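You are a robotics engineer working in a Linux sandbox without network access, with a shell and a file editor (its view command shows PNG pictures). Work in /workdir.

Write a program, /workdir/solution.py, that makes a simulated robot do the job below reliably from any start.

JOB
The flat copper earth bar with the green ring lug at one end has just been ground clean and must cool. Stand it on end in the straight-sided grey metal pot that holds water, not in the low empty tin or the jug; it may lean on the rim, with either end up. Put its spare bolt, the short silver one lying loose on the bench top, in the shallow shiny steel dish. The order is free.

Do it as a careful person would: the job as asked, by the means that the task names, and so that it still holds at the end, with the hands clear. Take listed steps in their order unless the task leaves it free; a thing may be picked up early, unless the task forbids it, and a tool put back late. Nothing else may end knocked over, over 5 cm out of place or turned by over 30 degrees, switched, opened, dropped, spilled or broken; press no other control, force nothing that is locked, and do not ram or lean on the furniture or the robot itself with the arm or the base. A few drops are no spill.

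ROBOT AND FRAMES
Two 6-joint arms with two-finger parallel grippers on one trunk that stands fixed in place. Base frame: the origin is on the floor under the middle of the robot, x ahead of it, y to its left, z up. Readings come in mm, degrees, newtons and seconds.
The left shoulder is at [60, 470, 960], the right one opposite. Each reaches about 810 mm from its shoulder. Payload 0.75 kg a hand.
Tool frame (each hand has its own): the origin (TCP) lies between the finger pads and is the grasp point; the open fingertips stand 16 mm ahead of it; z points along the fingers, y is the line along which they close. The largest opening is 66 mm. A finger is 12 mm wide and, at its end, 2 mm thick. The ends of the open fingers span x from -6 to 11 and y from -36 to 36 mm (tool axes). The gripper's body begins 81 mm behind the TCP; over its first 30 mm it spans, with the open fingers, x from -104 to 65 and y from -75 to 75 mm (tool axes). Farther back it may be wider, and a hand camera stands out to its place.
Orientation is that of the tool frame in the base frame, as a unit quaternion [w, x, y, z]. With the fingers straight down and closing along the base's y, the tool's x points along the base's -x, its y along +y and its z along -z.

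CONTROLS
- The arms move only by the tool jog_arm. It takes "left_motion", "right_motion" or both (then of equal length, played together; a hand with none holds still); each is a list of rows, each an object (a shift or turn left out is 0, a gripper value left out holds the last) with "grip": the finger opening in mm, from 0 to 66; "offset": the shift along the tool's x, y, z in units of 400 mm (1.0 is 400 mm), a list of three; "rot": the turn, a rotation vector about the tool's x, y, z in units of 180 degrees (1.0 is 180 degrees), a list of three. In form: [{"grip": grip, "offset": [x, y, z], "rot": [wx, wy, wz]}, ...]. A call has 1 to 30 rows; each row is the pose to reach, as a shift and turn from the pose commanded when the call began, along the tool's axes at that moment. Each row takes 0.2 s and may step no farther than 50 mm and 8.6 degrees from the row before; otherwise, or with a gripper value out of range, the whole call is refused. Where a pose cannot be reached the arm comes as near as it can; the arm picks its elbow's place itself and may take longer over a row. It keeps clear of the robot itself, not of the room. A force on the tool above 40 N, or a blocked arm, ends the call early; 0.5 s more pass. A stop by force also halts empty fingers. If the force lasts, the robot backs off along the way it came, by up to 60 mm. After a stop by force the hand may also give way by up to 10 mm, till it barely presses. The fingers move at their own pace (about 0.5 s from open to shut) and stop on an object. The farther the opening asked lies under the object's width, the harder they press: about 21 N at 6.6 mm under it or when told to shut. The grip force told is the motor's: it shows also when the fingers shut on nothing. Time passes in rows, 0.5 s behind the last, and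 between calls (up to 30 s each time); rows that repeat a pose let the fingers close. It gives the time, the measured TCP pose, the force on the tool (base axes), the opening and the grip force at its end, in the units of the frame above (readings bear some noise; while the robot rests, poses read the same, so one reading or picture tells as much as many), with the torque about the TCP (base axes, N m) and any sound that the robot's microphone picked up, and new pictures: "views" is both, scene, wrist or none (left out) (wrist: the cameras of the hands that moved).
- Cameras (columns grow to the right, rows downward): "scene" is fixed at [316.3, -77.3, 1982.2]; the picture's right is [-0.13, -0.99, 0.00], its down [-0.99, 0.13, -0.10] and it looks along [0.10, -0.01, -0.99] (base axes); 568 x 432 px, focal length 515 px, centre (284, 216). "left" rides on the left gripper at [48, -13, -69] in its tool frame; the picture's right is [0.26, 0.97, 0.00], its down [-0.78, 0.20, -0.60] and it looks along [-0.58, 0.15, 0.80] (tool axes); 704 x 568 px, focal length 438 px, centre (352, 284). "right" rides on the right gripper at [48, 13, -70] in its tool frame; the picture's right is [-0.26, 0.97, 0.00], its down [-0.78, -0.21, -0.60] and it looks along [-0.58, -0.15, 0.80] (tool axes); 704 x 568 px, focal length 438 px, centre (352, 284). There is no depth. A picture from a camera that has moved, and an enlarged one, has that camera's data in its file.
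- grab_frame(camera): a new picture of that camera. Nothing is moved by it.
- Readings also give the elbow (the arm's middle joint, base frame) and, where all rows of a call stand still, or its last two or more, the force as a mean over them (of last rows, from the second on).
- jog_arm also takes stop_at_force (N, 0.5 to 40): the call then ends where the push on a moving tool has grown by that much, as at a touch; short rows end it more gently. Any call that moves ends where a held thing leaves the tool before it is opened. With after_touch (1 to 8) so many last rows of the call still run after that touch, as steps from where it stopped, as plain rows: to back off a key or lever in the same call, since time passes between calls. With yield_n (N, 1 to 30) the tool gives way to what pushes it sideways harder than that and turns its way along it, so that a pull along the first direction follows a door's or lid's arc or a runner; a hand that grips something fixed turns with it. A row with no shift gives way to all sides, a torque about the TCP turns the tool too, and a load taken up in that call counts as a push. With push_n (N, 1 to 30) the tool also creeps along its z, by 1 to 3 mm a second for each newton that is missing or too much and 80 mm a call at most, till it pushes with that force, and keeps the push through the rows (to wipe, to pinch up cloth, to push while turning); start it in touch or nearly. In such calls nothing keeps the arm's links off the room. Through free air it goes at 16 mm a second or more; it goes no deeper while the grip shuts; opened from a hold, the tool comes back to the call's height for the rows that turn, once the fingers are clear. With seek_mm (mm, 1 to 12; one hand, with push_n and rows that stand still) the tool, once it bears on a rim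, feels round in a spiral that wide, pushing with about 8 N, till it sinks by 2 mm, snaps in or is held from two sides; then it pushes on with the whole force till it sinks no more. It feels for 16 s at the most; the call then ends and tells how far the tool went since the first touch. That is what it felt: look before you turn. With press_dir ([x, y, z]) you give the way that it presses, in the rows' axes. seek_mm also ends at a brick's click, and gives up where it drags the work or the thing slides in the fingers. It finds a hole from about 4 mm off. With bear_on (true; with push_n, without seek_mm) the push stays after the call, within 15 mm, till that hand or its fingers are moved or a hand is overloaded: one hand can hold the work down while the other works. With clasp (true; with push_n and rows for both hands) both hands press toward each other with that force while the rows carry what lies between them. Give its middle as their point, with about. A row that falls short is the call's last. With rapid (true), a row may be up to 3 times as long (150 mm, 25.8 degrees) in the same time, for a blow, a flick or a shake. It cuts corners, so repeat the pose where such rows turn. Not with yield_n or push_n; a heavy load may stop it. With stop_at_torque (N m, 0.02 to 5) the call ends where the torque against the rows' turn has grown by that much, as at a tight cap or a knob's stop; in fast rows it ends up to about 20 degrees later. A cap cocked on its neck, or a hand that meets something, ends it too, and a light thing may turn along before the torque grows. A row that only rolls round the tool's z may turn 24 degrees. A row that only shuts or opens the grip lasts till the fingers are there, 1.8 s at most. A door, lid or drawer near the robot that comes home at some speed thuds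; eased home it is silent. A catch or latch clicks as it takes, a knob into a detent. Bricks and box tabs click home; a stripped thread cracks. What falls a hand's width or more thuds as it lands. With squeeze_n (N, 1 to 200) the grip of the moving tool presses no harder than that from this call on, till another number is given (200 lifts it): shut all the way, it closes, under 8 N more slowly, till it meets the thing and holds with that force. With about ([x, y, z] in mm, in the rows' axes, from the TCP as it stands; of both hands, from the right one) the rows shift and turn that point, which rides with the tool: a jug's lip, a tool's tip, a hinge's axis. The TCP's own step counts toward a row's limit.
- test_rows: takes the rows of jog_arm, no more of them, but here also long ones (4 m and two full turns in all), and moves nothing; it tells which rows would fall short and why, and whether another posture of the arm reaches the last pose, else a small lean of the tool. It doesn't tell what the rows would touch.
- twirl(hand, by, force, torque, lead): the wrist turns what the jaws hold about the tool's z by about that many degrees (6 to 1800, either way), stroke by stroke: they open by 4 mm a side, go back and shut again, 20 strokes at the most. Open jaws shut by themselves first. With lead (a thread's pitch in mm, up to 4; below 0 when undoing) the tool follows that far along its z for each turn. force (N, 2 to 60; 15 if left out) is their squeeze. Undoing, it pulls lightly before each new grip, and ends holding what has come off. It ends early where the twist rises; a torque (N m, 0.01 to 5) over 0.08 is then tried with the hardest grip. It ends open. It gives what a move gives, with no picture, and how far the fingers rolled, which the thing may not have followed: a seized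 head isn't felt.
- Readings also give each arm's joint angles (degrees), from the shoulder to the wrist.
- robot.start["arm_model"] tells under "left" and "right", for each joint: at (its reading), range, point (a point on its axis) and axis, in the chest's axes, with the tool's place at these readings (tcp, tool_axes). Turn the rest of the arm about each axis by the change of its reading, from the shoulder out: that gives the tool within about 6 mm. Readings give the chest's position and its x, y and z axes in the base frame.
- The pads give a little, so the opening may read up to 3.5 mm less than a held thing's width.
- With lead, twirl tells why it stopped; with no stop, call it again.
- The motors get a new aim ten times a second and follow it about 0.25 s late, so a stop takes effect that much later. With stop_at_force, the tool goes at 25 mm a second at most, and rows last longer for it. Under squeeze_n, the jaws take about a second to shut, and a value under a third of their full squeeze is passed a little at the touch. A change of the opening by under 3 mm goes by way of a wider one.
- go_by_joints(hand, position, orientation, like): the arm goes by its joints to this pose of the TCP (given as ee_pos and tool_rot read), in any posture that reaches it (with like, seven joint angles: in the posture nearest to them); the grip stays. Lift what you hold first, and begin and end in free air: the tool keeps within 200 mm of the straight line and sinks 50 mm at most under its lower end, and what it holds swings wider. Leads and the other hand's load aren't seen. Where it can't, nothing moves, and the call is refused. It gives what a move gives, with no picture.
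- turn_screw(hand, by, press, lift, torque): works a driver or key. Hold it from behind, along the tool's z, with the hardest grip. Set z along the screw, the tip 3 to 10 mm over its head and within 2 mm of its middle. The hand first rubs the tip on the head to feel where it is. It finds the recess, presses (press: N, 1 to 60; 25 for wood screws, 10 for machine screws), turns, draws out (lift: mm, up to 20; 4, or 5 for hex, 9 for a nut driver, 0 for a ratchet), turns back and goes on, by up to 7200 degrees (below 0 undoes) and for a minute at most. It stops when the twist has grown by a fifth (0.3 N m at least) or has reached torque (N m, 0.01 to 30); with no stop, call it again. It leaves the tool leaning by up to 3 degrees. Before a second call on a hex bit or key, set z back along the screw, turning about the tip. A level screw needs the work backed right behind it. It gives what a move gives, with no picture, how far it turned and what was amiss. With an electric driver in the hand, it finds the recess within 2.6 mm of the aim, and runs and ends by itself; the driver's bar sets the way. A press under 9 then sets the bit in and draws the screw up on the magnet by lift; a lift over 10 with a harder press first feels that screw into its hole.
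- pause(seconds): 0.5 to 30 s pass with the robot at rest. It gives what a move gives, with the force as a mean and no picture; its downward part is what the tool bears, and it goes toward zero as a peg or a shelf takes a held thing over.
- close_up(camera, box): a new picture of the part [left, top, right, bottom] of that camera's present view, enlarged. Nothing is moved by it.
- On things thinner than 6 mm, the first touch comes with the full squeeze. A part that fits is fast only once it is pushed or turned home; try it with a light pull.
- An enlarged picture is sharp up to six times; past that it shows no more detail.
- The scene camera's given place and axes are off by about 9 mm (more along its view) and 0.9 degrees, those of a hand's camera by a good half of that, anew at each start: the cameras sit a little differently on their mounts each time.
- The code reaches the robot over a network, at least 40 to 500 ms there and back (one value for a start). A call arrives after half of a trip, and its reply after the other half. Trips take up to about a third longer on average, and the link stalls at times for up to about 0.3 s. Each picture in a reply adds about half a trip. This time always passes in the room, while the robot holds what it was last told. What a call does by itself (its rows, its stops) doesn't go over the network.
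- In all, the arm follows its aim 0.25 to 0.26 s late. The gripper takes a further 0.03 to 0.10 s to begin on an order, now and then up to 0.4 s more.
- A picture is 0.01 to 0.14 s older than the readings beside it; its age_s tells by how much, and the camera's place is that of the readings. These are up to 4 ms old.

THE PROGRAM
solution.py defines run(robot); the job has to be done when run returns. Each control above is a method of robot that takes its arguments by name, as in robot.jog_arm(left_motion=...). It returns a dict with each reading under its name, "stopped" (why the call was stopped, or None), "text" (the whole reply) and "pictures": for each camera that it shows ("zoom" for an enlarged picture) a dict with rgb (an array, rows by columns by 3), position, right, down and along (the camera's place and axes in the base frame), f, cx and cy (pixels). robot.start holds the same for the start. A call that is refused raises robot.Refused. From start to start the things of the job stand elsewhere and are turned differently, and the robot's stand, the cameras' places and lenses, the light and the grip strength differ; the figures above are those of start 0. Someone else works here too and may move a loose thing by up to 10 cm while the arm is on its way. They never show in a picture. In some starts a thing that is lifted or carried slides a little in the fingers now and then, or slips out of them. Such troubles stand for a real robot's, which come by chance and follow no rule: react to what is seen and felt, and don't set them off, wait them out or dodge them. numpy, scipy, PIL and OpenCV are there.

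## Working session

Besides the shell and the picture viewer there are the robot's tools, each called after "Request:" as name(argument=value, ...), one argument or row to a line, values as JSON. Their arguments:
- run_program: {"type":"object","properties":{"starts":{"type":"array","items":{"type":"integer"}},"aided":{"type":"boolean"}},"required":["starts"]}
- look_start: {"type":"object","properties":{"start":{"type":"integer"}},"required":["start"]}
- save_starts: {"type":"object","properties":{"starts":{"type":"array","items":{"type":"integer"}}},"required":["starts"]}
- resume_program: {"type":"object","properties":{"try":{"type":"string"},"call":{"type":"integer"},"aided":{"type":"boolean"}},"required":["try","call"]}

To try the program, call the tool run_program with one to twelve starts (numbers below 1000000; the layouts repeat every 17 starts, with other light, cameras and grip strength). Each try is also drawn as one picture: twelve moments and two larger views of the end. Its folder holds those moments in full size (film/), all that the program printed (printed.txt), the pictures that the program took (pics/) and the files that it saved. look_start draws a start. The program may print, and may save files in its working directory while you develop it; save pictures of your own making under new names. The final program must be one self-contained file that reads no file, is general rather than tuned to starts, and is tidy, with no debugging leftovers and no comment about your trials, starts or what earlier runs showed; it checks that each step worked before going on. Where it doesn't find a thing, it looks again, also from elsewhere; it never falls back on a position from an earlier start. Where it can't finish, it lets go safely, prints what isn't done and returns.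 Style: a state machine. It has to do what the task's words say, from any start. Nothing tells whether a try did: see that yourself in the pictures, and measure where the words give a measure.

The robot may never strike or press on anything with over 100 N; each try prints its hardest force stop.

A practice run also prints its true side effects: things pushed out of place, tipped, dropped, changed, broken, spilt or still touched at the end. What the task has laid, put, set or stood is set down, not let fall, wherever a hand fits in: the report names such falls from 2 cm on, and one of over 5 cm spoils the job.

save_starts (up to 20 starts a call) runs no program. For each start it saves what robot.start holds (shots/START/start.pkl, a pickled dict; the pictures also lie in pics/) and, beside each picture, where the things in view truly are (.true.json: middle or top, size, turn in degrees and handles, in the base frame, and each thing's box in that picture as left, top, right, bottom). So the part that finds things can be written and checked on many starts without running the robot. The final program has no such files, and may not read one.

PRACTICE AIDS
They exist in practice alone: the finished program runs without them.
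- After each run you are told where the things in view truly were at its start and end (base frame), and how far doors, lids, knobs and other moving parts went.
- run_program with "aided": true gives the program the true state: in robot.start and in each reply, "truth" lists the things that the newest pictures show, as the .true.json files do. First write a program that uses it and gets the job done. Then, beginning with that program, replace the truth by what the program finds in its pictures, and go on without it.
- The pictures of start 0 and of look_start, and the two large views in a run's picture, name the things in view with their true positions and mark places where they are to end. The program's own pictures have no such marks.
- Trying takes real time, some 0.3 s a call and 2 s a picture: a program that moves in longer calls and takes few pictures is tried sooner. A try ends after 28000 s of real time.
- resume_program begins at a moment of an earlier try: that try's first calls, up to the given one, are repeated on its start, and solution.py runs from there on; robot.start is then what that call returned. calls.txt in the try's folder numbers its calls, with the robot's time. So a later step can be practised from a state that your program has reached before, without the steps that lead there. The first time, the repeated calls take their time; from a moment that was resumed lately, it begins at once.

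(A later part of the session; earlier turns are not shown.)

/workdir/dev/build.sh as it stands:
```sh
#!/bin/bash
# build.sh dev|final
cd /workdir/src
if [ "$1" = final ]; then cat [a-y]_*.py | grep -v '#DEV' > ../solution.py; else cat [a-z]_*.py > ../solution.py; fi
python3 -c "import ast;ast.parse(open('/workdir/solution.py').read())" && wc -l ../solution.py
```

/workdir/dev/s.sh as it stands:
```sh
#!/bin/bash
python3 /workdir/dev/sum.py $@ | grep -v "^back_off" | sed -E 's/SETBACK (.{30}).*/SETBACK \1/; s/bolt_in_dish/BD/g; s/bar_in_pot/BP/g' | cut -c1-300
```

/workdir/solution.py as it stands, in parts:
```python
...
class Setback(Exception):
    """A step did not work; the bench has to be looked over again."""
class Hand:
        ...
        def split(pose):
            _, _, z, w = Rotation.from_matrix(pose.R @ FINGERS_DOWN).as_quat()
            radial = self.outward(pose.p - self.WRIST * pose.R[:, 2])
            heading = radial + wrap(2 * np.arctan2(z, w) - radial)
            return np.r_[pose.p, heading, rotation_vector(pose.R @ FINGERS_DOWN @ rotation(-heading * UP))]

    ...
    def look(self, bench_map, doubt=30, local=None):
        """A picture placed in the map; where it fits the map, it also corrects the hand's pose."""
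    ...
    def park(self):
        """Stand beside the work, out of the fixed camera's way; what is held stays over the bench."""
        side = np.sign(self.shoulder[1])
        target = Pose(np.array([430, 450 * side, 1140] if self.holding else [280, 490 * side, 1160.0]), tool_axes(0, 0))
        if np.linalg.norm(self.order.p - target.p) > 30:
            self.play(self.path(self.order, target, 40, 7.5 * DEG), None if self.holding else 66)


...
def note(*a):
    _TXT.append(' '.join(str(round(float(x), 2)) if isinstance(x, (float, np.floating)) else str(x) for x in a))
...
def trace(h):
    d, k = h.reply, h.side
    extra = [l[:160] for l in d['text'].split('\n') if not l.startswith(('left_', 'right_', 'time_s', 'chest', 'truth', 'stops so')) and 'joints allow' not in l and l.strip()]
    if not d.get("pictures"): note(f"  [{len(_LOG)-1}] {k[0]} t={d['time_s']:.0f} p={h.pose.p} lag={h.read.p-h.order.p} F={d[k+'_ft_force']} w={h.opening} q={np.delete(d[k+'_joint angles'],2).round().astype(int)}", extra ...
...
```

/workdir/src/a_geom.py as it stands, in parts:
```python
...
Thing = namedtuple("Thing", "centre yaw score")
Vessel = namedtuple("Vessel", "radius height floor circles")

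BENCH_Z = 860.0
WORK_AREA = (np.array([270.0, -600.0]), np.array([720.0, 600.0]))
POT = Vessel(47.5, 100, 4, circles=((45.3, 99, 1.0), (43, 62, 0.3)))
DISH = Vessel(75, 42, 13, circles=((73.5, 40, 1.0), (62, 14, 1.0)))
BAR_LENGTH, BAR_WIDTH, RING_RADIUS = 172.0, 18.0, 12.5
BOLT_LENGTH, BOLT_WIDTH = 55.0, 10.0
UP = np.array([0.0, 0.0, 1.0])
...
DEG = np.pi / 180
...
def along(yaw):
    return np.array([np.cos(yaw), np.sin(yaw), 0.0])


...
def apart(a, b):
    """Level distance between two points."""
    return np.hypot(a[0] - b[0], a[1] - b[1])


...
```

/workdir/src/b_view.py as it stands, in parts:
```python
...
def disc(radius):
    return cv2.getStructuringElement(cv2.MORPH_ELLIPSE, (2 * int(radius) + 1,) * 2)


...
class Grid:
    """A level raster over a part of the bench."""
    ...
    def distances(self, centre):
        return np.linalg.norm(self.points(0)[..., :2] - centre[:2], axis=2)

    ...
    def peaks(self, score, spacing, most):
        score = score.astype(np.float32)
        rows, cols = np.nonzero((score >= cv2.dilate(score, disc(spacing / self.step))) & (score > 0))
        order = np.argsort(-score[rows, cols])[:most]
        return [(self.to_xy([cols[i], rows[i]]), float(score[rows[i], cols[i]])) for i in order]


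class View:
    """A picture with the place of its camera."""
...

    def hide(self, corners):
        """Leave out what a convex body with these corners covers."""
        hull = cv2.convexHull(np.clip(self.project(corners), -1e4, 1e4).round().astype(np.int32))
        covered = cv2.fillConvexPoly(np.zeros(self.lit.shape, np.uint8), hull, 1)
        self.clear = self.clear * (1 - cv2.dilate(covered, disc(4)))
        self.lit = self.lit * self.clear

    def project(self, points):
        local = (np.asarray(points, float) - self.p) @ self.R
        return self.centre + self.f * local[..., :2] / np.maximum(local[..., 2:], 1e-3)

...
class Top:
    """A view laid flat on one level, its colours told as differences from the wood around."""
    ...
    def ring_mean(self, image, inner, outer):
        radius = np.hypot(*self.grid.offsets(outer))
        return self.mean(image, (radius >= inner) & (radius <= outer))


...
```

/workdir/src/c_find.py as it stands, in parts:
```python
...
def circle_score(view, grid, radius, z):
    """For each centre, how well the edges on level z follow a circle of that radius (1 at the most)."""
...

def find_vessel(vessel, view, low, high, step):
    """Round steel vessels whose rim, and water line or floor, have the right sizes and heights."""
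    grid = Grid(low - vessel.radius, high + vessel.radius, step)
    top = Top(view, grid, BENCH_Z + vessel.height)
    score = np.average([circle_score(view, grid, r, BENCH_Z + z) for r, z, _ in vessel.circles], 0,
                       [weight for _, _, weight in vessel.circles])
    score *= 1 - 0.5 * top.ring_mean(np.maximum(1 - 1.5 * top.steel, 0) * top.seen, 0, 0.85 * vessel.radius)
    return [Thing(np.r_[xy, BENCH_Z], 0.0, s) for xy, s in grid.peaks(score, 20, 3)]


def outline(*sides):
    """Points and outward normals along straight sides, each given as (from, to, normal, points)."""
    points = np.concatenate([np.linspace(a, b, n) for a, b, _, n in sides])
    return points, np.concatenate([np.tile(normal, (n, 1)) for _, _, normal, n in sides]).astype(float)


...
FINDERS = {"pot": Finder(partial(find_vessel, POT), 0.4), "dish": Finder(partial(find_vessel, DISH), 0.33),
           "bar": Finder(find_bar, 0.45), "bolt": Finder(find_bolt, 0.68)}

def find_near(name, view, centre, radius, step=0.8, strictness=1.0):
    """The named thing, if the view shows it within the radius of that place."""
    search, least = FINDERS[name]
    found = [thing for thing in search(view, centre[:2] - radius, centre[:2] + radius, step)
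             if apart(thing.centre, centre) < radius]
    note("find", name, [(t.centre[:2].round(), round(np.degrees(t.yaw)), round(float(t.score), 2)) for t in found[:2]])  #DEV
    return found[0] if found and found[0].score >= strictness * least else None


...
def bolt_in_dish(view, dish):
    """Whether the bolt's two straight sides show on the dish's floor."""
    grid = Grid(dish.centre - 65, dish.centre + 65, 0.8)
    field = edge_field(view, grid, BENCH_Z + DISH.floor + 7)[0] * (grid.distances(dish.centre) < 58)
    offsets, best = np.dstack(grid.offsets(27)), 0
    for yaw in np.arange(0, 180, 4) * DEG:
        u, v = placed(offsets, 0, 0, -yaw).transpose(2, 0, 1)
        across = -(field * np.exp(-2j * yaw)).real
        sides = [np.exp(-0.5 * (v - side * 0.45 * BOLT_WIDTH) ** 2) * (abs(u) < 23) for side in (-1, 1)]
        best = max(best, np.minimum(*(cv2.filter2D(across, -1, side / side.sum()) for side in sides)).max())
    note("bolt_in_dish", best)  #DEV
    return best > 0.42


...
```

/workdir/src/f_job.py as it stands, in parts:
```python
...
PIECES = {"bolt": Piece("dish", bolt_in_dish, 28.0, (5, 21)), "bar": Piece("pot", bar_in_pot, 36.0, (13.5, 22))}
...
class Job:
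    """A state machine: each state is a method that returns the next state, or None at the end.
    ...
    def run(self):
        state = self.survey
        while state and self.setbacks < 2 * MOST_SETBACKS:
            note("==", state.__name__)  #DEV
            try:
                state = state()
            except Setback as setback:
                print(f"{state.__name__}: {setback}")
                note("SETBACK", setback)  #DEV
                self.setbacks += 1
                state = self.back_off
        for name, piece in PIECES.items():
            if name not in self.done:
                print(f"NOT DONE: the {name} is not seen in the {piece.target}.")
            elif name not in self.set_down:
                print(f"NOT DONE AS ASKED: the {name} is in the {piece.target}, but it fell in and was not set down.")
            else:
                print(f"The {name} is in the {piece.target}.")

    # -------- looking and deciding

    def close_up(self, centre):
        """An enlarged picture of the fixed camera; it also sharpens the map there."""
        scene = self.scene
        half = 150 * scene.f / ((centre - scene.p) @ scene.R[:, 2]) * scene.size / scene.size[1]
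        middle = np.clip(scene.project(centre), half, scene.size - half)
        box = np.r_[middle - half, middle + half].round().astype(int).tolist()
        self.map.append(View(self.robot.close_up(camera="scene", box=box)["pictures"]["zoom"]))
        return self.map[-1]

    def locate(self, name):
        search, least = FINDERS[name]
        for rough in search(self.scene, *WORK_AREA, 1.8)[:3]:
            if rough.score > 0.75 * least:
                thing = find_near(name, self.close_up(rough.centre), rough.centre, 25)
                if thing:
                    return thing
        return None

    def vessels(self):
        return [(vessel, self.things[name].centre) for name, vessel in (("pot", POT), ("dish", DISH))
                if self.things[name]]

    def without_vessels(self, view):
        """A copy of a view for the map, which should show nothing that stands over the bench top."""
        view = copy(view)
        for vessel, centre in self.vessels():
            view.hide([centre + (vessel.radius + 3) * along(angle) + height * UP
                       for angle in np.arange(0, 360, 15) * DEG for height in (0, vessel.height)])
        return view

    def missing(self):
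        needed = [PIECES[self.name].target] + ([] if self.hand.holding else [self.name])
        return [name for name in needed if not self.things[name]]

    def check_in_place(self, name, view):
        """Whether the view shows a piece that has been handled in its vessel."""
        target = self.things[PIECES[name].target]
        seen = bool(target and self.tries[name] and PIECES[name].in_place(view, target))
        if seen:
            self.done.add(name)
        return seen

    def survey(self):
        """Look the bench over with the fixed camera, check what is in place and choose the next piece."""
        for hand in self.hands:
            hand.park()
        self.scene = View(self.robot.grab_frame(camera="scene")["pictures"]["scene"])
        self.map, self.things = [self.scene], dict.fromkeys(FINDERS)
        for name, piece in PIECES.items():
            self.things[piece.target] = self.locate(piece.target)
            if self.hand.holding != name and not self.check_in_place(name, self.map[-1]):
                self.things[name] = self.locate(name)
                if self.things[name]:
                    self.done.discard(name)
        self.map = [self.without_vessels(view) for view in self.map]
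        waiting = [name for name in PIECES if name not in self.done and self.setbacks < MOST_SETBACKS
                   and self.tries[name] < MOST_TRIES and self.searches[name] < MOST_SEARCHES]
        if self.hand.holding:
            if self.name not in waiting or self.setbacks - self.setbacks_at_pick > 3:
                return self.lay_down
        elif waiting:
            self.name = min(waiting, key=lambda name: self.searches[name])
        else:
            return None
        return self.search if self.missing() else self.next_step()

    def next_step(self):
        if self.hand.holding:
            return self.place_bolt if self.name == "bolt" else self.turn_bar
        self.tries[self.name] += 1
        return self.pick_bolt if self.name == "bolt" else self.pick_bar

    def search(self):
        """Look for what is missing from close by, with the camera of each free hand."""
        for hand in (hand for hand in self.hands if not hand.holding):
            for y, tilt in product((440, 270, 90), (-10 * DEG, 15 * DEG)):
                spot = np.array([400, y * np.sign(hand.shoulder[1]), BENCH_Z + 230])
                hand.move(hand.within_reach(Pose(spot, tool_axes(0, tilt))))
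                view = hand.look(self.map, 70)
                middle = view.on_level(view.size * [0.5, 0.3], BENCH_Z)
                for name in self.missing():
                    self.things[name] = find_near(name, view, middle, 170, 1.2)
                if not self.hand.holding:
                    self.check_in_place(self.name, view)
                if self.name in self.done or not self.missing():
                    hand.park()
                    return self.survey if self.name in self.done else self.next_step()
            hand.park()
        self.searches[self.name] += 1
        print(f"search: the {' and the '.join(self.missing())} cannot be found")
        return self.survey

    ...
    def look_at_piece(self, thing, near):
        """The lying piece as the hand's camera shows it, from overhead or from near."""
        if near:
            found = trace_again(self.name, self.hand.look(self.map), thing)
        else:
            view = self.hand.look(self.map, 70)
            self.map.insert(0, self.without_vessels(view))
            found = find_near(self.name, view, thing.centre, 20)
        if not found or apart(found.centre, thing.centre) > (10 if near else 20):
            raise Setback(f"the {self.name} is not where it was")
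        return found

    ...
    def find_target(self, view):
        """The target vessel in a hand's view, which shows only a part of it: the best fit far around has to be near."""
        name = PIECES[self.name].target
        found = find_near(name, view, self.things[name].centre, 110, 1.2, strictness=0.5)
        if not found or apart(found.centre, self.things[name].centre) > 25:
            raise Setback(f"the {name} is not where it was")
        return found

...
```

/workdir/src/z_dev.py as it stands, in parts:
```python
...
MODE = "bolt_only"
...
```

```bash
cd /workdir; cp solution.py /tmp/old_sol.py; python3 - <<'E'
def sub(f,a,b):
    s=open(f).read(); assert s.count(a)==1,(f,a,s.count(a)); open(f,'w').write(s.replace(a,b))
def cut(f,a,b,new=''):
    s=open(f).read(); i=s.index(a); j=s.index(b,i); open(f,'w').write(s[:i]+new+s[j:])
J,C,V='src/f_job.py','src/c_find.py','src/b_view.py'
cut(V,'    def hide(self','    def project','''    def covered(self, corners):
        """A mask of what a convex body with these corners covers."""
        hull = cv2.convexHull(np.clip(self.project(corners), -1e4, 1e4).round().astype(np.int32))
        return cv2.dilate(cv2.fillConvexPoly(np.zeros(self.lit.shape, np.uint8), hull, 1), disc(4))

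    def hide(self, corners):
        """Leave out what the body covers."""
        self.clear = self.clear * (1 - self.covered(corners))
        self.lit = self.lit * self.clear

    def paint_over(self, corners):
        """Paint the body over in the colour of what is round it; no grain is looked for there."""
        covered = self.covered(corners)
        around = (cv2.dilate(covered, disc(15)) > covered) & (self.lit > 0)
        if around.any():
            self.rgb = np.where(covered[..., None], np.median(self.rgb[around], 0).astype(np.uint8), self.rgb)
        self.lit = self.lit * (1 - covered)

''')
cut(C,'def find_vessel','def outline','''def vessel_score(vessel, view, grid):
    """For each centre, how well the edges follow the vessel's rim and its water line or floor."""
    return np.average([circle_score(view, grid, radius, BENCH_Z + z) for radius, z, _ in vessel.circles], 0,
                      [weight for _, _, weight in vessel.circles])


def find_vessel(vessel, view, low, high, step):
    """Round vessels of the right size and height that are of bare steel."""
    grid = Grid(low - vessel.radius, high + vessel.radius, step)
    top = Top(view, grid, BENCH_Z + vessel.height)
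    coloured = top.ring_mean(np.maximum(1 - 1.5 * top.steel, 0) * top.seen, 0, 0.85 * vessel.radius)
    score = vessel_score(vessel, view, grid) * (1 - 0.5 * coloured)
    return [Thing(np.r_[xy, BENCH_Z], 0.0, s) for xy, s in grid.peaks(score, 20, 3)]


def trace_vessel(vessel, view, thing):
    """The vessel in a view that shows only a part of it; None unless the best fit far around is where it stood."""
    grid = Grid(thing.centre - 110 - vessel.radius, thing.centre + 110 + vessel.radius, 1.2)
    for xy, score in grid.peaks(vessel_score(vessel, view, grid) * (grid.distances(thing.centre) < 110), 20, 1):
        note("find", "pot" if vessel is POT else "dish", [(xy.round(), 0, round(score, 2))])  #DEV
        if score > 0.2 and apart(xy, thing.centre) < 25:
            return Thing(np.r_[xy, BENCH_Z], 0.0, score)
    return None


''')
sub(C,'step=0.8, strictness=1.0):','step=0.8):')
sub(C,'strictness * least','least')
sub('src/a_geom.py','''BAR_LENGTH, BAR_WIDTH''','''VESSELS = {"pot": POT, "dish": DISH}
BAR_LENGTH, BAR_WIDTH''')
cut(J,'    def close_up','    def missing','''    def close_up(self, centre):
        """An enlarged picture of the fixed camera; it also sharpens the map there."""
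        scene = self.scene
        half = 150 * scene.f / ((centre - scene.p) @ scene.R[:, 2]) * scene.size / scene.size[1]
        middle = np.clip(scene.project(centre), half, scene.size - half)
        box = np.r_[middle - half, middle + half].round().astype(int).tolist()
        self.map.append(View(self.robot.close_up(camera="scene", box=box)["pictures"]["zoom"]))
        return self.map[-1]

    def locate(self, name):
        """The thing as the fixed camera shows it, or None."""
        search, least = FINDERS[name]
        for rough in search(self.without_vessels(self.scene), *WORK_AREA, 1.8)[:3]:
            if rough.score > 0.75 * least:
                thing = find_near(name, self.without_vessels(self.close_up(rough.centre)), rough.centre, 25)
                if thing:
                    return thing
        return None

    def vessels(self):
        return [(vessel, self.things[name].centre) for name, vessel in VESSELS.items() if self.things[name]]

    def without_vessels(self, view):
        """A copy of a view with the vessels found so far painted over."""
        view = copy(view)
        for vessel, centre in self.vessels():
            view.paint_over([centre + (radius + 2) * along(angle) + z * UP for angle in np.arange(0, 360, 15) * DEG
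                             for radius, z in ((vessel.foot_radius, 0), (vessel.radius, vessel.height))])
        return view

''')
sub('src/a_geom.py','"radius height floor circles"','"radius foot_radius height floor circles"')
sub('src/a_geom.py','Vessel(47.5, 100','Vessel(47.5, 47.5, 100')
sub('src/a_geom.py','Vessel(75, 42','Vessel(75, 64, 42')
cut(J,'        for name, piece in PIECES.items():\n            self.things[piece.target]','        self.map = [self.without','''        for name, piece in PIECES.items():
            self.things[piece.target] = self.locate(piece.target)
            if self.hand.holding == name or self.check_in_place(name, self.map[-1]):
                continue
            loose.append(name)
        for name in loose:
            self.things[name] = self.locate(name)
            if self.things[name]:
                self.done.discard(name)
''')
sub(J,'self.map, self.things = [self.scene], dict.fromkeys(FINDERS)','self.map, self.things, loose = [self.scene], dict.fromkeys(FINDERS), []')
sub(J,'''            if self.hand.holding == name or self.check_in_place(name, self.map[-1]):
                continue
            loose.append(name)
''','''            if self.hand.holding != name and not self.check_in_place(name, self.map[-1]):
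                loose.append(name)
''')
cut(J,'                for name in self.missing():','            hand.park()\n        self.searches','''                for name in self.missing():
                    self.things[name] = find_near(name, self.without_vessels(view), middle, 170, 1.2)
                if not self.missing():
                    hand.park()
                    return self.next_step()
''')
sub(J,'''            view = self.hand.look(self.map, 70)
            self.map.insert(0, self.without_vessels(view))
            found = find_near(self.name, view, thing.centre, 20)
''','''            self.map.insert(0, self.without_vessels(self.hand.look(self.map, 70)))
            found = find_near(self.name, self.map[0], thing.centre, 20)
''')
cut(J,'        """The target vessel in a hand','            raise Setback(f"the {name} is not where','''        name = PIECES[self.name].target
        found = trace_vessel(VESSELS[name], view, self.things[name])
        if not found:
''')
E
dev/build.sh dev; sed -n '/    def survey/,/    def back_off/p' src/f_job.py
python3 - <<'E'
import glob,re,numpy as np
v=[]
for d in sorted(glob.glob('/workdir/runs/0*')):
    try: T=open(d+'/trace.txt').read().split('\n')
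    except: continue
    for l in T:
        if l.startswith('=='): st=l[3:]
        if l.startswith('bolt_in_dish') and st=='survey': v.append((float(l.split()[1]),d[14:]))
print(sorted(set(x for x in v if 0.26<x[0]<0.6)))
E
```

```text
1220 ../solution.py
    def survey(self):
        """Look the bench over with the fixed camera, check what is in place and choose the next piece."""
        for hand in self.hands:
            hand.park()
        self.scene = View(self.robot.grab_frame(camera="scene")["pictures"]["scene"])
        self.map, self.things, loose = [self.scene], dict.fromkeys(FINDERS), []
        for name, piece in PIECES.items():
            self.things[piece.target] = self.locate(piece.target)
            if self.hand.holding != name and not self.check_in_place(name, self.map[-1]):
                loose.append(name)
        for name in loose:
            self.things[name] = self.locate(name)
            if self.things[name]:
                self.done.discard(name)
        self.map = [self.without_vessels(view) for view in self.map]
        waiting = [name for name in PIECES if name not in self.done and self.setbacks < MOST_SETBACKS
                   and self.tries[name] < MOST_TRIES and self.searches[name] < MOST_SEARCHES]
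        if self.hand.holding:
            if self.name not in waiting or self.setbacks - self.setbacks_at_pick > 3:
                return self.lay_down
        elif waiting:
            self.name = min(waiting, key=lambda name: self.searches[name])
        else:
            return None
        return self.search if self.missing() else self.next_step()

    def next_step(self):
        if self.hand.holding:
            return self.place_bolt if self.name == "bolt" else self.turn_bar
        self.tries[self.name] += 1
        return self.pick_bolt if self.name == "bolt" else self.pick_bar

    def search(self):
        """Look for what is missing from close by, with the camera of each free hand."""
        for hand in (hand for hand in self.hands if not hand.holding):
            for y, tilt in product((440, 270, 90), (-10 * DEG, 15 * DEG)):
                spot = np.array([400, y * np.sign(hand.shoulder[1]), BENCH_Z + 230])
                hand.move(hand.within_reach(Pose(spot, tool_axes(0, tilt))))
                view = hand.look(self.map, 70)
                middle = view.on_level(view.size * [0.5, 0.3], BENCH_Z)
                for name in self.missing():
                    self.things[name] = find_near(name, self.without_vessels(view), middle, 170, 1.2)
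                if not self.missing():
                    hand.park()
                    return self.next_step()
            hand.park()
        self.searches[self.name] += 1
        print(f"search: the {' and the '.join(self.missing())} cannot be found")
        return self.survey

    def back_off(self):
[(0.41, '022_start45'), (0.42, '022_start45')]
```

```bash
cd /workdir; sed -i 's/return best > 0.42/return best > 0.38/' src/c_find.py; python3 - <<'E'
s=open('/workdir/src/z_dev.py').read(); s=s[:s.index('MODE = ')]
s+='''MODE = ""
_Job_init, _locate, _find_target = Job.__init__, Job.locate, Job.find_target
def _init(self, robot):
    if "arm_model" not in robot.start:
        robot.start = dict(robot.start, arm_model={"left": {"point": [None, [60, 470, 0]]}, "right": {"point": [None, [60, -470, 0]]}})
    _Job_init(self, robot)
    if "bolt_only" in MODE: self.searches["bar"] = 99
    if "bar_only" in MODE: self.searches["bolt"] = 99
def _loc(self, name):
    piece = {"dish": "bolt", "pot": "bar"}.get(name, name)
    if "blind" in MODE and not self.tries[piece] and not self.searches[piece] > 1: return None
    return _locate(self, name)
def _ft(self, view):
    if "lay" in MODE and self.name == "bar" and not getattr(self, "laid", 0):
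        self.setbacks += 4; self.laid = 1
        raise Setback("forced")
    return _find_target(self, view)
Job.__init__, Job.locate, Job.find_target = _init, _loc, _ft
'''
open('/workdir/src/z_dev.py','w').write(s)
E
cat > dev/mode.sh <<'E'
#!/bin/bash
sed -i "s/^MODE = .*/MODE = \"$1\"/" /workdir/src/z_dev.py; /workdir/dev/build.sh dev
E
chmod +x dev/mode.sh; dev/mode.sh bolt_only
```

```text
1229 ../solution.py
```

Request:
run_program(
  starts=[79,62],
  aided=true,
)

```text
start 79: the program ran to its end; ended at 83 s after 47 calls; force stops 0; side effects: none; picture: runs/027_start79/film.png
truly, at the start (base frame, mm): copper earth bar middle [433.0, 237.0, 862.0], turned 140.0 degrees; quench pot middle [379.0, 43.0, 910.0], turned 89.0 degrees; bolt middle [422.0, -375.0, 868.0], turned 22.0 degrees; steel parts dish middle [368.0, -223.0, 881.0], turned -127.0 degrees; sanding block middle [575.0, -175.0, 875.0], turned -32.0 degrees; wheel dresser middle [601.0, 0.0, 869.0], turned -29.0 degrees; long rusty bolt middle [605.0, 118.0, 870.0], turned 18.0 degrees; centre punch middle [585.0, 250.0, 866.0], turned -32.0 degrees
truly, at the end (base frame, mm): copper earth bar middle [433.0, 237.0, 862.0], turned 140.0 degrees; quench pot middle [379.0, 43.0, 910.0], turned 89.0 degrees; bolt middle [377.0, -218.0, 882.0], turned 92.0 degrees; steel parts dish middle [368.0, -223.0, 881.0], turned -127.0 degrees; vice jaw middle [258.0, -685.0, 930.0], slid to 0.0 (shut 0.0, open 80.0); vice screw bar middle [183.0, -685.0, 906.0], turned to 0.0 degrees (shut 0.0, open 200.0); plaited rope middle [582.0, 684.0, 949.0]; rag drawer middle [433.0, -468.0, 753.0], slid to 0.0 (shut 0.0, open 320.0)
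truly, parts that move: vice jaw slides from 0 (shut) to 80 (open) mm: 0 at the start, 0 to 0 on the way, 0 at the end; vice screw bar turns from 0 (shut) to 200 (open) degrees: 0 at the start, 0 to 0 on the way, 0 at the end; rag drawer slides from 0 (shut) to 320 (open) mm: 0 at the start, 0 to 0 on the way, 0 at the end; stone cover turns from 0 (shut) to 85 (open) degrees: 0 at the start, 0 to 0 on the way, 0 at the end; right bit case catch turns from 0 (shut) to 70 (open) degrees: -0 at the start, -0 to -0 on the way, -0 at the end
The bolt is in the dish.
NOT DONE: the bar is not seen in the pot.

start 62: the program ran to its end; ended at 197 s after 125 calls; force stops 0; side effects: none; picture: runs/027_start62/film.png
truly, at the start (base frame, mm): copper earth bar middle [433.0, 237.0, 862.0], turned 140.0 degrees; quench pot middle [379.0, 43.0, 910.0], turned 89.0 degrees; bolt middle [422.0, -375.0, 868.0], turned 22.0 degrees; steel parts dish middle [368.0, -223.0, 881.0], turned -127.0 degrees; sanding block middle [575.0, -175.0, 875.0], turned -32.0 degrees; long rusty bolt middle [605.0, 118.0, 870.0], turned 18.0 degrees; wheel dresser middle [601.0, -1.0, 869.0], turned -29.0 degrees; steel base plate middle [610.0, -295.0, 865.0], turned -90.0 degrees; centre punch middle [585.0, 250.0, 866.0], turned -32.0 degrees
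truly, at the end (base frame, mm): copper earth bar middle [433.0, 237.0, 862.0], turned 140.0 degrees; quench pot middle [379.0, 43.0, 910.0], turned 89.0 degrees; bolt middle [371.0, -218.0, 882.0], turned 91.0 degrees; steel parts dish middle [367.0, -223.0, 881.0], turned -127.0 degrees; vice jaw middle [257.0, -685.0, 930.0], slid to 0.0 (shut 0.0, open 80.0); vice screw bar middle [183.0, -685.0, 906.0], turned to 0.0 degrees (shut 0.0, open 200.0)
truly, parts that move: vice jaw slides from 0 (shut) to 80 (open) mm: 0 at the start, 0 to 0 on the way, 0 at the end; vice screw bar turns from 0 (shut) to 200 (open) degrees: 0 at the start, 0 to 0 on the way, 0 at the end; rag drawer slides from 0 (shut) to 320 (open) mm: 0 at the start, 0 to 0 on the way, 0 at the end; bit case lid turns from 0 (shut) to 110 (open) degrees: -0 at the start, -0 to -0 on the way, -0 at the end; stone cover turns from 0 (shut) to 85 (open) degrees: 0 at the start, 0 to 0 on the way, 0 at the end; grinding wheel turns from 0 (shut) to 360 (open) degrees: 0 at the start, 0 to 0 on the way, 0 at the end; tool rest slides from 0 (shut) to 16 (open) mm: 0 at the start, 0 to 0 on the way, 0 at the end
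place_bolt: the dish is not where it was
place_bolt: the dish is not where it was
place_bolt: the dish is not where it was
place_bolt: the dish is not where it was
The bolt is in the dish.
NOT DONE: the bar is not seen in the pot.
```

```bash
cd /workdir; dev/s.sh 027 | cut -c1-200; dev/mode.sh "blind lay"
```

```text
#### 027_start62
survey: dish=0.69 pot=0.79 bolt=0.96 bar=0.84 
pick_bolt: grasp [180. 10.] 87.78 51.8 bolt=0.91 a0.78 a0.92 a0.95 miss [0.7 0.3 1.1] touch 3.54 
place_bolt: place [-20. 10.] 4.58 dish=0.63 UNSURE dish=0.2 SETBACK the dish is not where it was 
survey: dish=0.69 pot=0.79 bar=0.84 
place_bolt: place [-20. 10.] 4.01 dish=0.58 UNSURE dish=0.18 SETBACK the dish is not where it was 
survey: dish=0.69 pot=0.79 bar=0.84 
place_bolt: place [-20. 10.] 4.05 dish=0.56 UNSURE dish=0.19 SETBACK the dish is not where it was 
survey: dish=0.69 pot=0.79 bar=0.84 
place_bolt: place [-20. 10.] 4.01 dish=0.59 UNSURE dish=0.18 SETBACK the dish is not where it was 
survey: dish=0.69 pot=0.79 bar=0.85 
lay_down: touch 3.35 
survey: dish=0.69 BD 0.2 pot=0.79 bolt=0.97 bar=0.84 
pick_bolt: grasp [180. 10.] 87.51 50.83 bolt=0.91 a0.79 a0.93 a0.99 miss [-0.1 0.4 -1.1] touch 3.75 
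place_bolt: place [-20. 10.] 4.63 dish=0.62 UNSURE dish=0.21 touch 4.57 BD 0.65 
survey: dish=0.69 BD 0.66 pot=0.79 bar=0.84 cpu 54.48
#### 027_start79
survey: dish=0.7 pot=0.77 bolt=0.96 bar=0.86 
pick_bolt: grasp [180. 10.] 87.12 48.62 bolt=0.91 a0.92 a0.88 a0.88 miss [1.7 -0.6 -0.4] touch 1.79 
place_bolt: place [-20. 10.] 4.49 dish=0.49 dish=0.46 touch 3.63 BD 0.68 
survey: dish=0.71 BD 0.68 pot=0.77 bar=0.86 cpu 32.38
1229 ../solution.py
```

```bash
cd /workdir; ls src dev; wc -l src/*; cat src/a_geom.py src/b_view.py
```

```text
dev:
build.sh
det.py
det2.py
dishviews.py
env.py
hand.py
k0.py
last.sh
layouts.pkl
lib.py
mode.sh
mont.py
moved.py
pics.py
s.sh
sum.py
sum.sh
t_all.py
t_b2.py
t_bar.py
t_bolt.py
t_bolt2.py
t_dish3.py
t_dish4.py
t_feat.py
t_fing.py
t_fing2.py
t_fing3.py
t_fing4.py
t_hold.py
t_hold2.py
t_in.py
t_reg.py
t_reg2.py
t_round.py
t_vis.py
t_zoom.py
vis.py
x1.py
x2.py
x3.py
x4.py
x5.py
x6.py
xlib.py

src:
a_geom.py
b_view.py
c_find.py
d_held.py
e_hand.py
f_job.py
z_dev.py
   90 src/a_geom.py
  275 src/b_view.py
  181 src/c_find.py
   59 src/d_held.py
  240 src/e_hand.py
  331 src/f_job.py
   53 src/z_dev.py
 1229 total
"""Stand the copper earth bar in the quench pot and put its spare bolt in the steel dish.

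The fixed camera's picture of the bench is the map. Each picture of a hand camera is matched to the
wood grain of that map, which tells where the fingers truly are. Lengths are in mm, angles in radians.
"""
from collections import Counter, namedtuple
from copy import copy
from functools import partial
from itertools import product

import cv2
import numpy as np
from scipy.ndimage import map_coordinates
from scipy.optimize import least_squares, minimize
from scipy.signal import fftconvolve
from scipy.spatial.transform import Rotation

Pose = namedtuple("Pose", "p R")
Thing = namedtuple("Thing", "centre yaw score")
Vessel = namedtuple("Vessel", "radius foot_radius height floor circles")

BENCH_Z = 860.0
WORK_AREA = (np.array([270.0, -600.0]), np.array([720.0, 600.0]))
POT = Vessel(47.5, 47.5, 100, 4, circles=((45.3, 99, 1.0), (43, 62, 0.3)))
DISH = Vessel(75, 64, 42, 13, circles=((73.5, 40, 1.0), (62, 14, 1.0)))
VESSELS = {"pot": POT, "dish": DISH}
BAR_LENGTH, BAR_WIDTH, RING_RADIUS = 172.0, 18.0, 12.5
BOLT_LENGTH, BOLT_WIDTH = 55.0, 10.0

UP = np.array([0.0, 0.0, 1.0])
FINGERS_DOWN = np.diag([-1.0, 1.0, -1.0])
DEG = np.pi / 180


# ---------------------------------------------------------------- geometry

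def rotation(vector):
    return Rotation.from_rotvec(vector).as_matrix()


def rotation_vector(matrix):
    return Rotation.from_matrix(matrix).as_rotvec()


def wrap(angle):
    return (angle + np.pi) % (2 * np.pi) - np.pi


def along(yaw):
    return np.array([np.cos(yaw), np.sin(yaw), 0.0])


def azimuth(vector):
    return np.arctan2(vector[1], vector[0])


def apart(a, b):
    """Level distance between two points."""
    return np.hypot(a[0] - b[0], a[1] - b[1])


def raised(pose, height):
    return Pose(pose.p + height * UP, pose.R)


def close(a, b):
    """Whether two poses differ by no more than the soft joints may lag."""
    return np.linalg.norm(a.p - b.p) < 30 and np.linalg.norm(rotation_vector(a.R.T @ b.R)) < 8 * DEG


def tool_axes(heading, tilt):
    """Tool with its -x side toward the heading and its fingers tilted from straight down toward it."""
    return rotation(heading * UP) @ rotation([0, -tilt, 0]) @ FINGERS_DOWN


def placed(shape, x, y, yaw):
    """Points of a flat shape, turned by yaw and moved to (x, y)."""
    c, s = np.cos(yaw), np.sin(yaw)
    return np.stack([x + c * shape[..., 0] - s * shape[..., 1], y + s * shape[..., 0] + c * shape[..., 1]], -1)


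def climb(score, start, steps):
    """The nearest peak of a score, and its height."""
    start, steps = np.asarray(start, float), np.asarray(steps, float)
    simplex = np.vstack([np.zeros(len(start)), np.eye(len(start))])
    best = minimize(lambda d: -score(start + d * steps), simplex[0], method="Nelder-Mead",
                    options={"initial_simplex": simplex, "xatol": 0.03, "fatol": 1e-4})
    return start + best.x * steps, -best.fun


# ---------------------------------------------------------------- pictures

def blur(image, sigma):
    if sigma < 6:
        return cv2.GaussianBlur(image, (0, 0), sigma)
    size = image.shape[1::-1]
    small = cv2.resize(image, [max(int(3 * s / sigma), 2) for s in size], interpolation=cv2.INTER_AREA)
    return cv2.resize(cv2.GaussianBlur(small, (0, 0), 3), size)


def disc(radius):
    return cv2.getStructuringElement(cv2.MORPH_ELLIPSE, (2 * int(radius) + 1,) * 2)


def sample(image, pixels):
    return map_coordinates(image, [pixels[..., 1], pixels[..., 0]], order=1, mode="nearest")


class Grid:
    """A level raster over a part of the bench."""

    def __init__(self, low, high, step):
        self.low, self.step = np.array(low[:2], float), step
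        self.shape = tuple(np.ceil((np.array(high[:2]) - self.low) / step).astype(int)[::-1])

    def points(self, z):
        rows, cols = np.indices(self.shape)
        return np.dstack([self.low[0] + cols * self.step, self.low[1] + rows * self.step, np.full(self.shape, z)])

    def to_xy(self, pixels):
        return self.low + np.asarray(pixels, float) * self.step

    def to_pixels(self, xy):
        return (np.asarray(xy, float)[..., :2] - self.low) / self.step

    def distances(self, centre):
        return np.linalg.norm(self.points(0)[..., :2] - centre[:2], axis=2)

    def offsets(self, radius):
        """The x and y offsets of the cells of a filter kernel."""
        n = int(radius / self.step) + 1
        return np.mgrid[-n:n + 1, -n:n + 1][::-1] * self.step

    def peaks(self, score, spacing, most):
        score = score.astype(np.float32)
        rows, cols = np.nonzero((score >= cv2.dilate(score, disc(spacing / self.step))) & (score > 0))
        order = np.argsort(-score[rows, cols])[:most]
        return [(self.to_xy([cols[i], rows[i]]), float(score[rows[i], cols[i]])) for i in order]


class View:
    """A picture with the place of its camera."""

    def __init__(self, picture):
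        self.rgb = np.ascontiguousarray(picture["rgb"][..., :3])
        self.size = np.array(self.rgb.shape[1::-1])
        self.f = float(picture["f"])
        self.centre = np.array([picture["cx"], picture["cy"]], float) - 0.5
        u, _, vt = np.linalg.svd(np.column_stack([picture["right"], picture["down"], picture["along"]]))
        self.p, self.R = np.array(picture["position"], float), u @ vt
        red = blur(self.rgb[..., 0], 1.0)
        dark = cv2.morphologyEx((red < 0.42 * np.percentile(red, 85)).astype(np.uint8), cv2.MORPH_OPEN, disc(5))
        self.lit = 1.0 - cv2.dilate(dark, disc(4)).astype(np.float32)
        self.clear = np.ones_like(self.lit)

    def moved(self, p, R):
        other = copy(self)
        other.p, other.R = p, R
        return other

    def covered(self, corners):
        """A mask of what a convex body with these corners covers."""
        hull = cv2.convexHull(np.clip(self.project(corners), -1e4, 1e4).round().astype(np.int32))
        return cv2.dilate(cv2.fillConvexPoly(np.zeros(self.lit.shape, np.uint8), hull, 1), disc(4))

    def hide(self, corners):
        """Leave out what the body covers."""
        self.clear = self.clear * (1 - self.covered(corners))
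        self.lit = self.lit * self.clear

    def paint_over(self, corners):
        """Paint the body over in the colour of what is round it; no grain is looked for there."""
        covered = self.covered(corners)
        around = (cv2.dilate(covered, disc(15)) > covered) & (self.lit > 0)
        if around.any():
            self.rgb = np.where(covered[..., None], np.median(self.rgb[around], 0).astype(np.uint8), self.rgb)
        self.lit = self.lit * (1 - covered)

    def project(self, points):
        local = (np.asarray(points, float) - self.p) @ self.R
        return self.centre + self.f * local[..., :2] / np.maximum(local[..., 2:], 1e-3)

    def on_level(self, pixels, z):
        flat = (np.asarray(pixels, float) - self.centre) / self.f
        rays = np.concatenate([flat, np.ones_like(flat[..., :1])], -1) @ self.R.T
        return self.p + rays * (z - self.p[2]) / np.minimum(rays[..., 2:], -1e-3)

    def flatten(self, grid, z):
        """The logarithms of the colours as they lie on level z, where they are seen, and where well lit."""
        points = grid.points(z)
        pixels = self.project(points).astype(np.float32)
        seen, lit = (cv2.remap(mask, pixels, None, cv2.INTER_LINEAR) > 0.9 for mask in (self.clear, self.lit))
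        shrink = grid.step * self.f / np.linalg.norm(points[seen].mean(0) - self.p) if seen.any() else 1
        image = blur(self.rgb, 0.4 * shrink) if shrink > 1.2 else self.rgb
        rgb = cv2.remap(image, pixels, None, cv2.INTER_LINEAR, borderMode=cv2.BORDER_REPLICATE)
        return np.log(rgb.astype(np.float32) + 10), seen, lit


def tints(logs):
    """Red over green, and green over blue."""
    return np.dstack([logs[..., 0] - logs[..., 1], logs[..., 1] - logs[..., 2]])


def wood_tint(tint):
    """The commonest of the warm tints in a list."""
    if len(tint) < 10:
        return np.zeros(2, np.float32)
    warmth = tint.sum(1)
    low, high = np.percentile(warmth, [55, 85])
    wood = np.median(tint[(warmth >= low) & (warmth <= high)], 0)
    for _ in range(3):
        wood = np.average(tint, 0, np.exp(-((tint - wood) ** 2).sum(1) / 0.05 ** 2) + 1e-9)
    return wood.astype(np.float32)


class Top:
    """A view laid flat on one level, its colours told as differences from the wood around."""

    def __init__(self, view, grid, z):
        self.grid = grid
        logs, self.seen, self.lit = view.flatten(grid, z)
        tint, light = tints(logs), logs.mean(2)
        tint -= wood_tint(tint[::3, ::3][self.lit[::3, ::3]])
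        weight = (np.maximum(np.exp(-(tint ** 2).sum(2) / 0.08 ** 2) - 0.15, 0) * self.lit).astype(np.float32)
        share = blur(weight, 35 / grid.step)
        tint -= blur(tint * weight[..., None], 35 / grid.step) / (share[..., None] + 0.03)
        self.red, self.yellow = tint[..., 0] * self.seen, tint[..., 1] * self.seen
        self.bright = (light - blur(light * weight, 35 / grid.step) / (share + 1e-6)) * (share > 0.01)
        self.steel = np.clip(np.minimum(-1.3 * self.red, -self.yellow) / 0.09, 0, 1)

    def at(self, image, xy):
        return sample(image, self.grid.to_pixels(xy))

    def mean(self, image, where):
        return cv2.filter2D(image.astype(np.float32), -1, (where / where.sum()).astype(np.float32))

    def ring_mean(self, image, inner, outer):
        radius = np.hypot(*self.grid.offsets(outer))
        return self.mean(image, (radius >= inner) & (radius <= outer))


# ---------------------------------------------------------------- matching a hand's picture to the map

def grain(view, grid, coarse):
    """The wood's pattern on the bench top, freed of light and shade, and where it is valid."""
    logs, _, lit = view.flatten(grid, BENCH_Z)
    valid = lit.astype(np.float32)

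    def smooth(image, mm):
        return cv2.GaussianBlur(image * valid, (0, 0), mm / grid.step) / (
            cv2.GaussianBlur(valid, (0, 0), mm / grid.step) + 1e-4)

    level = logs.mean(2)
    band = (smooth(level, grid.step) - smooth(level, coarse)) * valid
    return np.tanh(band / np.sqrt(smooth(band * band, 1.5 * coarse) + 1e-4) / 1.5), valid


def match_patches(seen, seen_valid, known, known_valid, half, reach):
    """Pairs of cells (seen column, row, known column, row) around which two patterns agree."""
    def vertex(before, best, after):
        return 0.5 * (after - before) / max(2 * best - before - after, 1e-6)

    known = cv2.copyMakeBorder(known, reach, reach, reach, reach, cv2.BORDER_CONSTANT)
    stride = max(int(np.sqrt(seen_valid.sum() / 300)), int(0.4 * half))
    pairs = []
    for r, c in product(*(range(half, n - half, stride) for n in seen.shape)):
        box = np.s_[r - half:r + half + 1, c - half:c + half + 1]
        if seen_valid[box].mean() < 0.75 or known_valid[box].mean() < 0.3:
            continue
        area = known[r - half:r + half + 2 * reach + 1, c - half:c + half + 2 * reach + 1]
        score = cv2.matchTemplate(area, seen[box], cv2.TM_CCOEFF_NORMED)
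        _, best, _, (x, y) = cv2.minMaxLoc(score)
        if best > 0.4 and 0 < x < 2 * reach and 0 < y < 2 * reach:
            pairs.append([c, r, c + x - reach + vertex(*score[y, x - 1:x + 2]),
                          r + y - reach + vertex(*score[y - 1:y + 2, x])])
    return np.array(pairs).reshape(-1, 4)


def footprint(view):
    """Corners of the part of the bench top that the view shows clearly and from near by."""
    rows, cols = np.nonzero(view.lit[::8, ::8])
    points = view.on_level(np.c_[cols, rows] * 8, BENCH_Z)[:, :2]
    height = view.p[2] - BENCH_Z
    points = points[np.linalg.norm(points - view.p[:2], axis=1) < min(2.5 * height + 40, height + 170)]
    return (points.min(0), points.max(0)) if len(points) > 100 else None


def register(guess, bench_map, doubt):
    """The view with its camera moved to where its wood grain fits the map, or None if it fits nowhere."""
    scale = np.clip((guess.p[2] - BENCH_Z) / 200, 0.5, 1.3)
    stages = scale * np.array([[2.5, 14, 32, doubt, 6], [1.5, 9, 24, 12, 2.5], [1.0, 6, 18, 5, 1.0]])
    view, change = guess, np.zeros(6)

    def shifted(x):
        return guess.moved(guess.p + x[:3], rotation(x[3:]) @ guess.R)

    for step, coarse, half, reach, tolerance in stages:
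        box = footprint(view)
        if box is None:
            return None
        grid = Grid(box[0] - reach, box[1] + reach, step)
        known, known_valid = np.zeros((2, *grid.shape), np.float32)
        for part in bench_map:
            pattern, valid = grain(part, grid, coarse)
            known, known_valid = np.where(valid > 0, pattern, known), np.maximum(known_valid, valid)
        pairs = match_patches(*grain(view, grid, coarse), known, known_valid, int(half / step), int(reach / step))
        if len(pairs) < 15:
            return None
        here, there = grid.to_xy(pairs[:, :2]), grid.to_xy(pairs[:, 2:])
        pixels = view.project(np.c_[here, np.full(len(here), BENCH_Z)])
        good = cv2.estimateAffinePartial2D(here, there, ransacReprojThreshold=1.5 * tolerance + 1)[1].ravel() > 0

        def misses(x):
            return shifted(x).on_level(pixels, BENCH_Z)[:, :2] - there

        for _ in range(3):
            change = least_squares(lambda x: np.r_[misses(x)[good].ravel() * 2 / tolerance, x[:3] / 20, x[3:] / 0.06],
                                   change, loss="cauchy", x_scale=[1] * 3 + [0.005] * 3).x
            good = np.linalg.norm(misses(change), axis=1) < 1.5 * tolerance
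        if good.sum() < 15:
            return None
        view = shifted(change)
    register.info = (len(good), int(good.sum()))  #DEV
    return view if good.mean() > 0.55 else None


def finger_corners(side, opening, length):
    """Corners of the last part of a finger, in the tool frame."""
    return np.array([[x, side * (opening / 2 + y), 16 - back] for back in (0, length)
                     for x in (9 + 0.2 * back, -0.7 - 0.35 * back) for y in (0.1 * back - 0.5, 1.8 + 0.44 * back)])


def finger_outline(opening):
    """Short pieces of the fingers' outline as the hand camera sees it, in the tool frame."""
    pieces = []
    for side in (-1, 1):
        corners = finger_corners(side, opening, 27)
        for edge, count in (([5, 1], 14), ([0, 2], 8), ([2, 6], 14)):
            a, b = corners[edge][::-side]
            t = np.linspace(0.1, 0.9, count)[:, None]
            pieces.append(np.stack([a + t * (b - a), a + (t + 0.01) * (b - a)], 1))
    return np.concatenate(pieces)


def fit_mount(view, opening):
    """How far a camera (given in the tool frame) sits off its stated place, and how well the fingers fit."""
    outline = finger_outline(opening)
    red = view.rgb[..., 0].astype(np.float32) + 10

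    def contrast(shifts, image, gap):
        pixels = view.project(outline[None] - np.atleast_2d(shifts)[:, None, None])
        ahead = pixels[:, :, 1] - pixels[:, :, 0]
        normal = ahead[..., ::-1] * [1, -1] / np.linalg.norm(ahead, axis=-1, keepdims=True)
        outer, inner = (sample(image, pixels[:, :, 0] + g * normal) for g in (gap, -gap))
        return (np.clip(outer - inner, -0.5, 1.0) - np.clip(inner - 4.6, 0, 1)).mean(1)

    steps = np.arange(-15, 15.1, 1.5)
    shifts = np.array(list(product(steps, steps, np.arange(-15, 19, 3.0))))
    soft, sharp = np.log(blur(red, 2)), blur(red, 0.8) / 100 + 3.5
    shift = shifts[contrast(shifts, soft, 5).argmax()]
    shift, _ = climb(lambda x: contrast(x, soft, 2.5)[0], shift, [1, 1, 1])
    shift, _ = climb(lambda x: contrast(x, sharp, 1.0)[0], shift, [1, 1, 1])
    return shift, contrast(shift, blur(np.log(red), 1), 3)[0]
```

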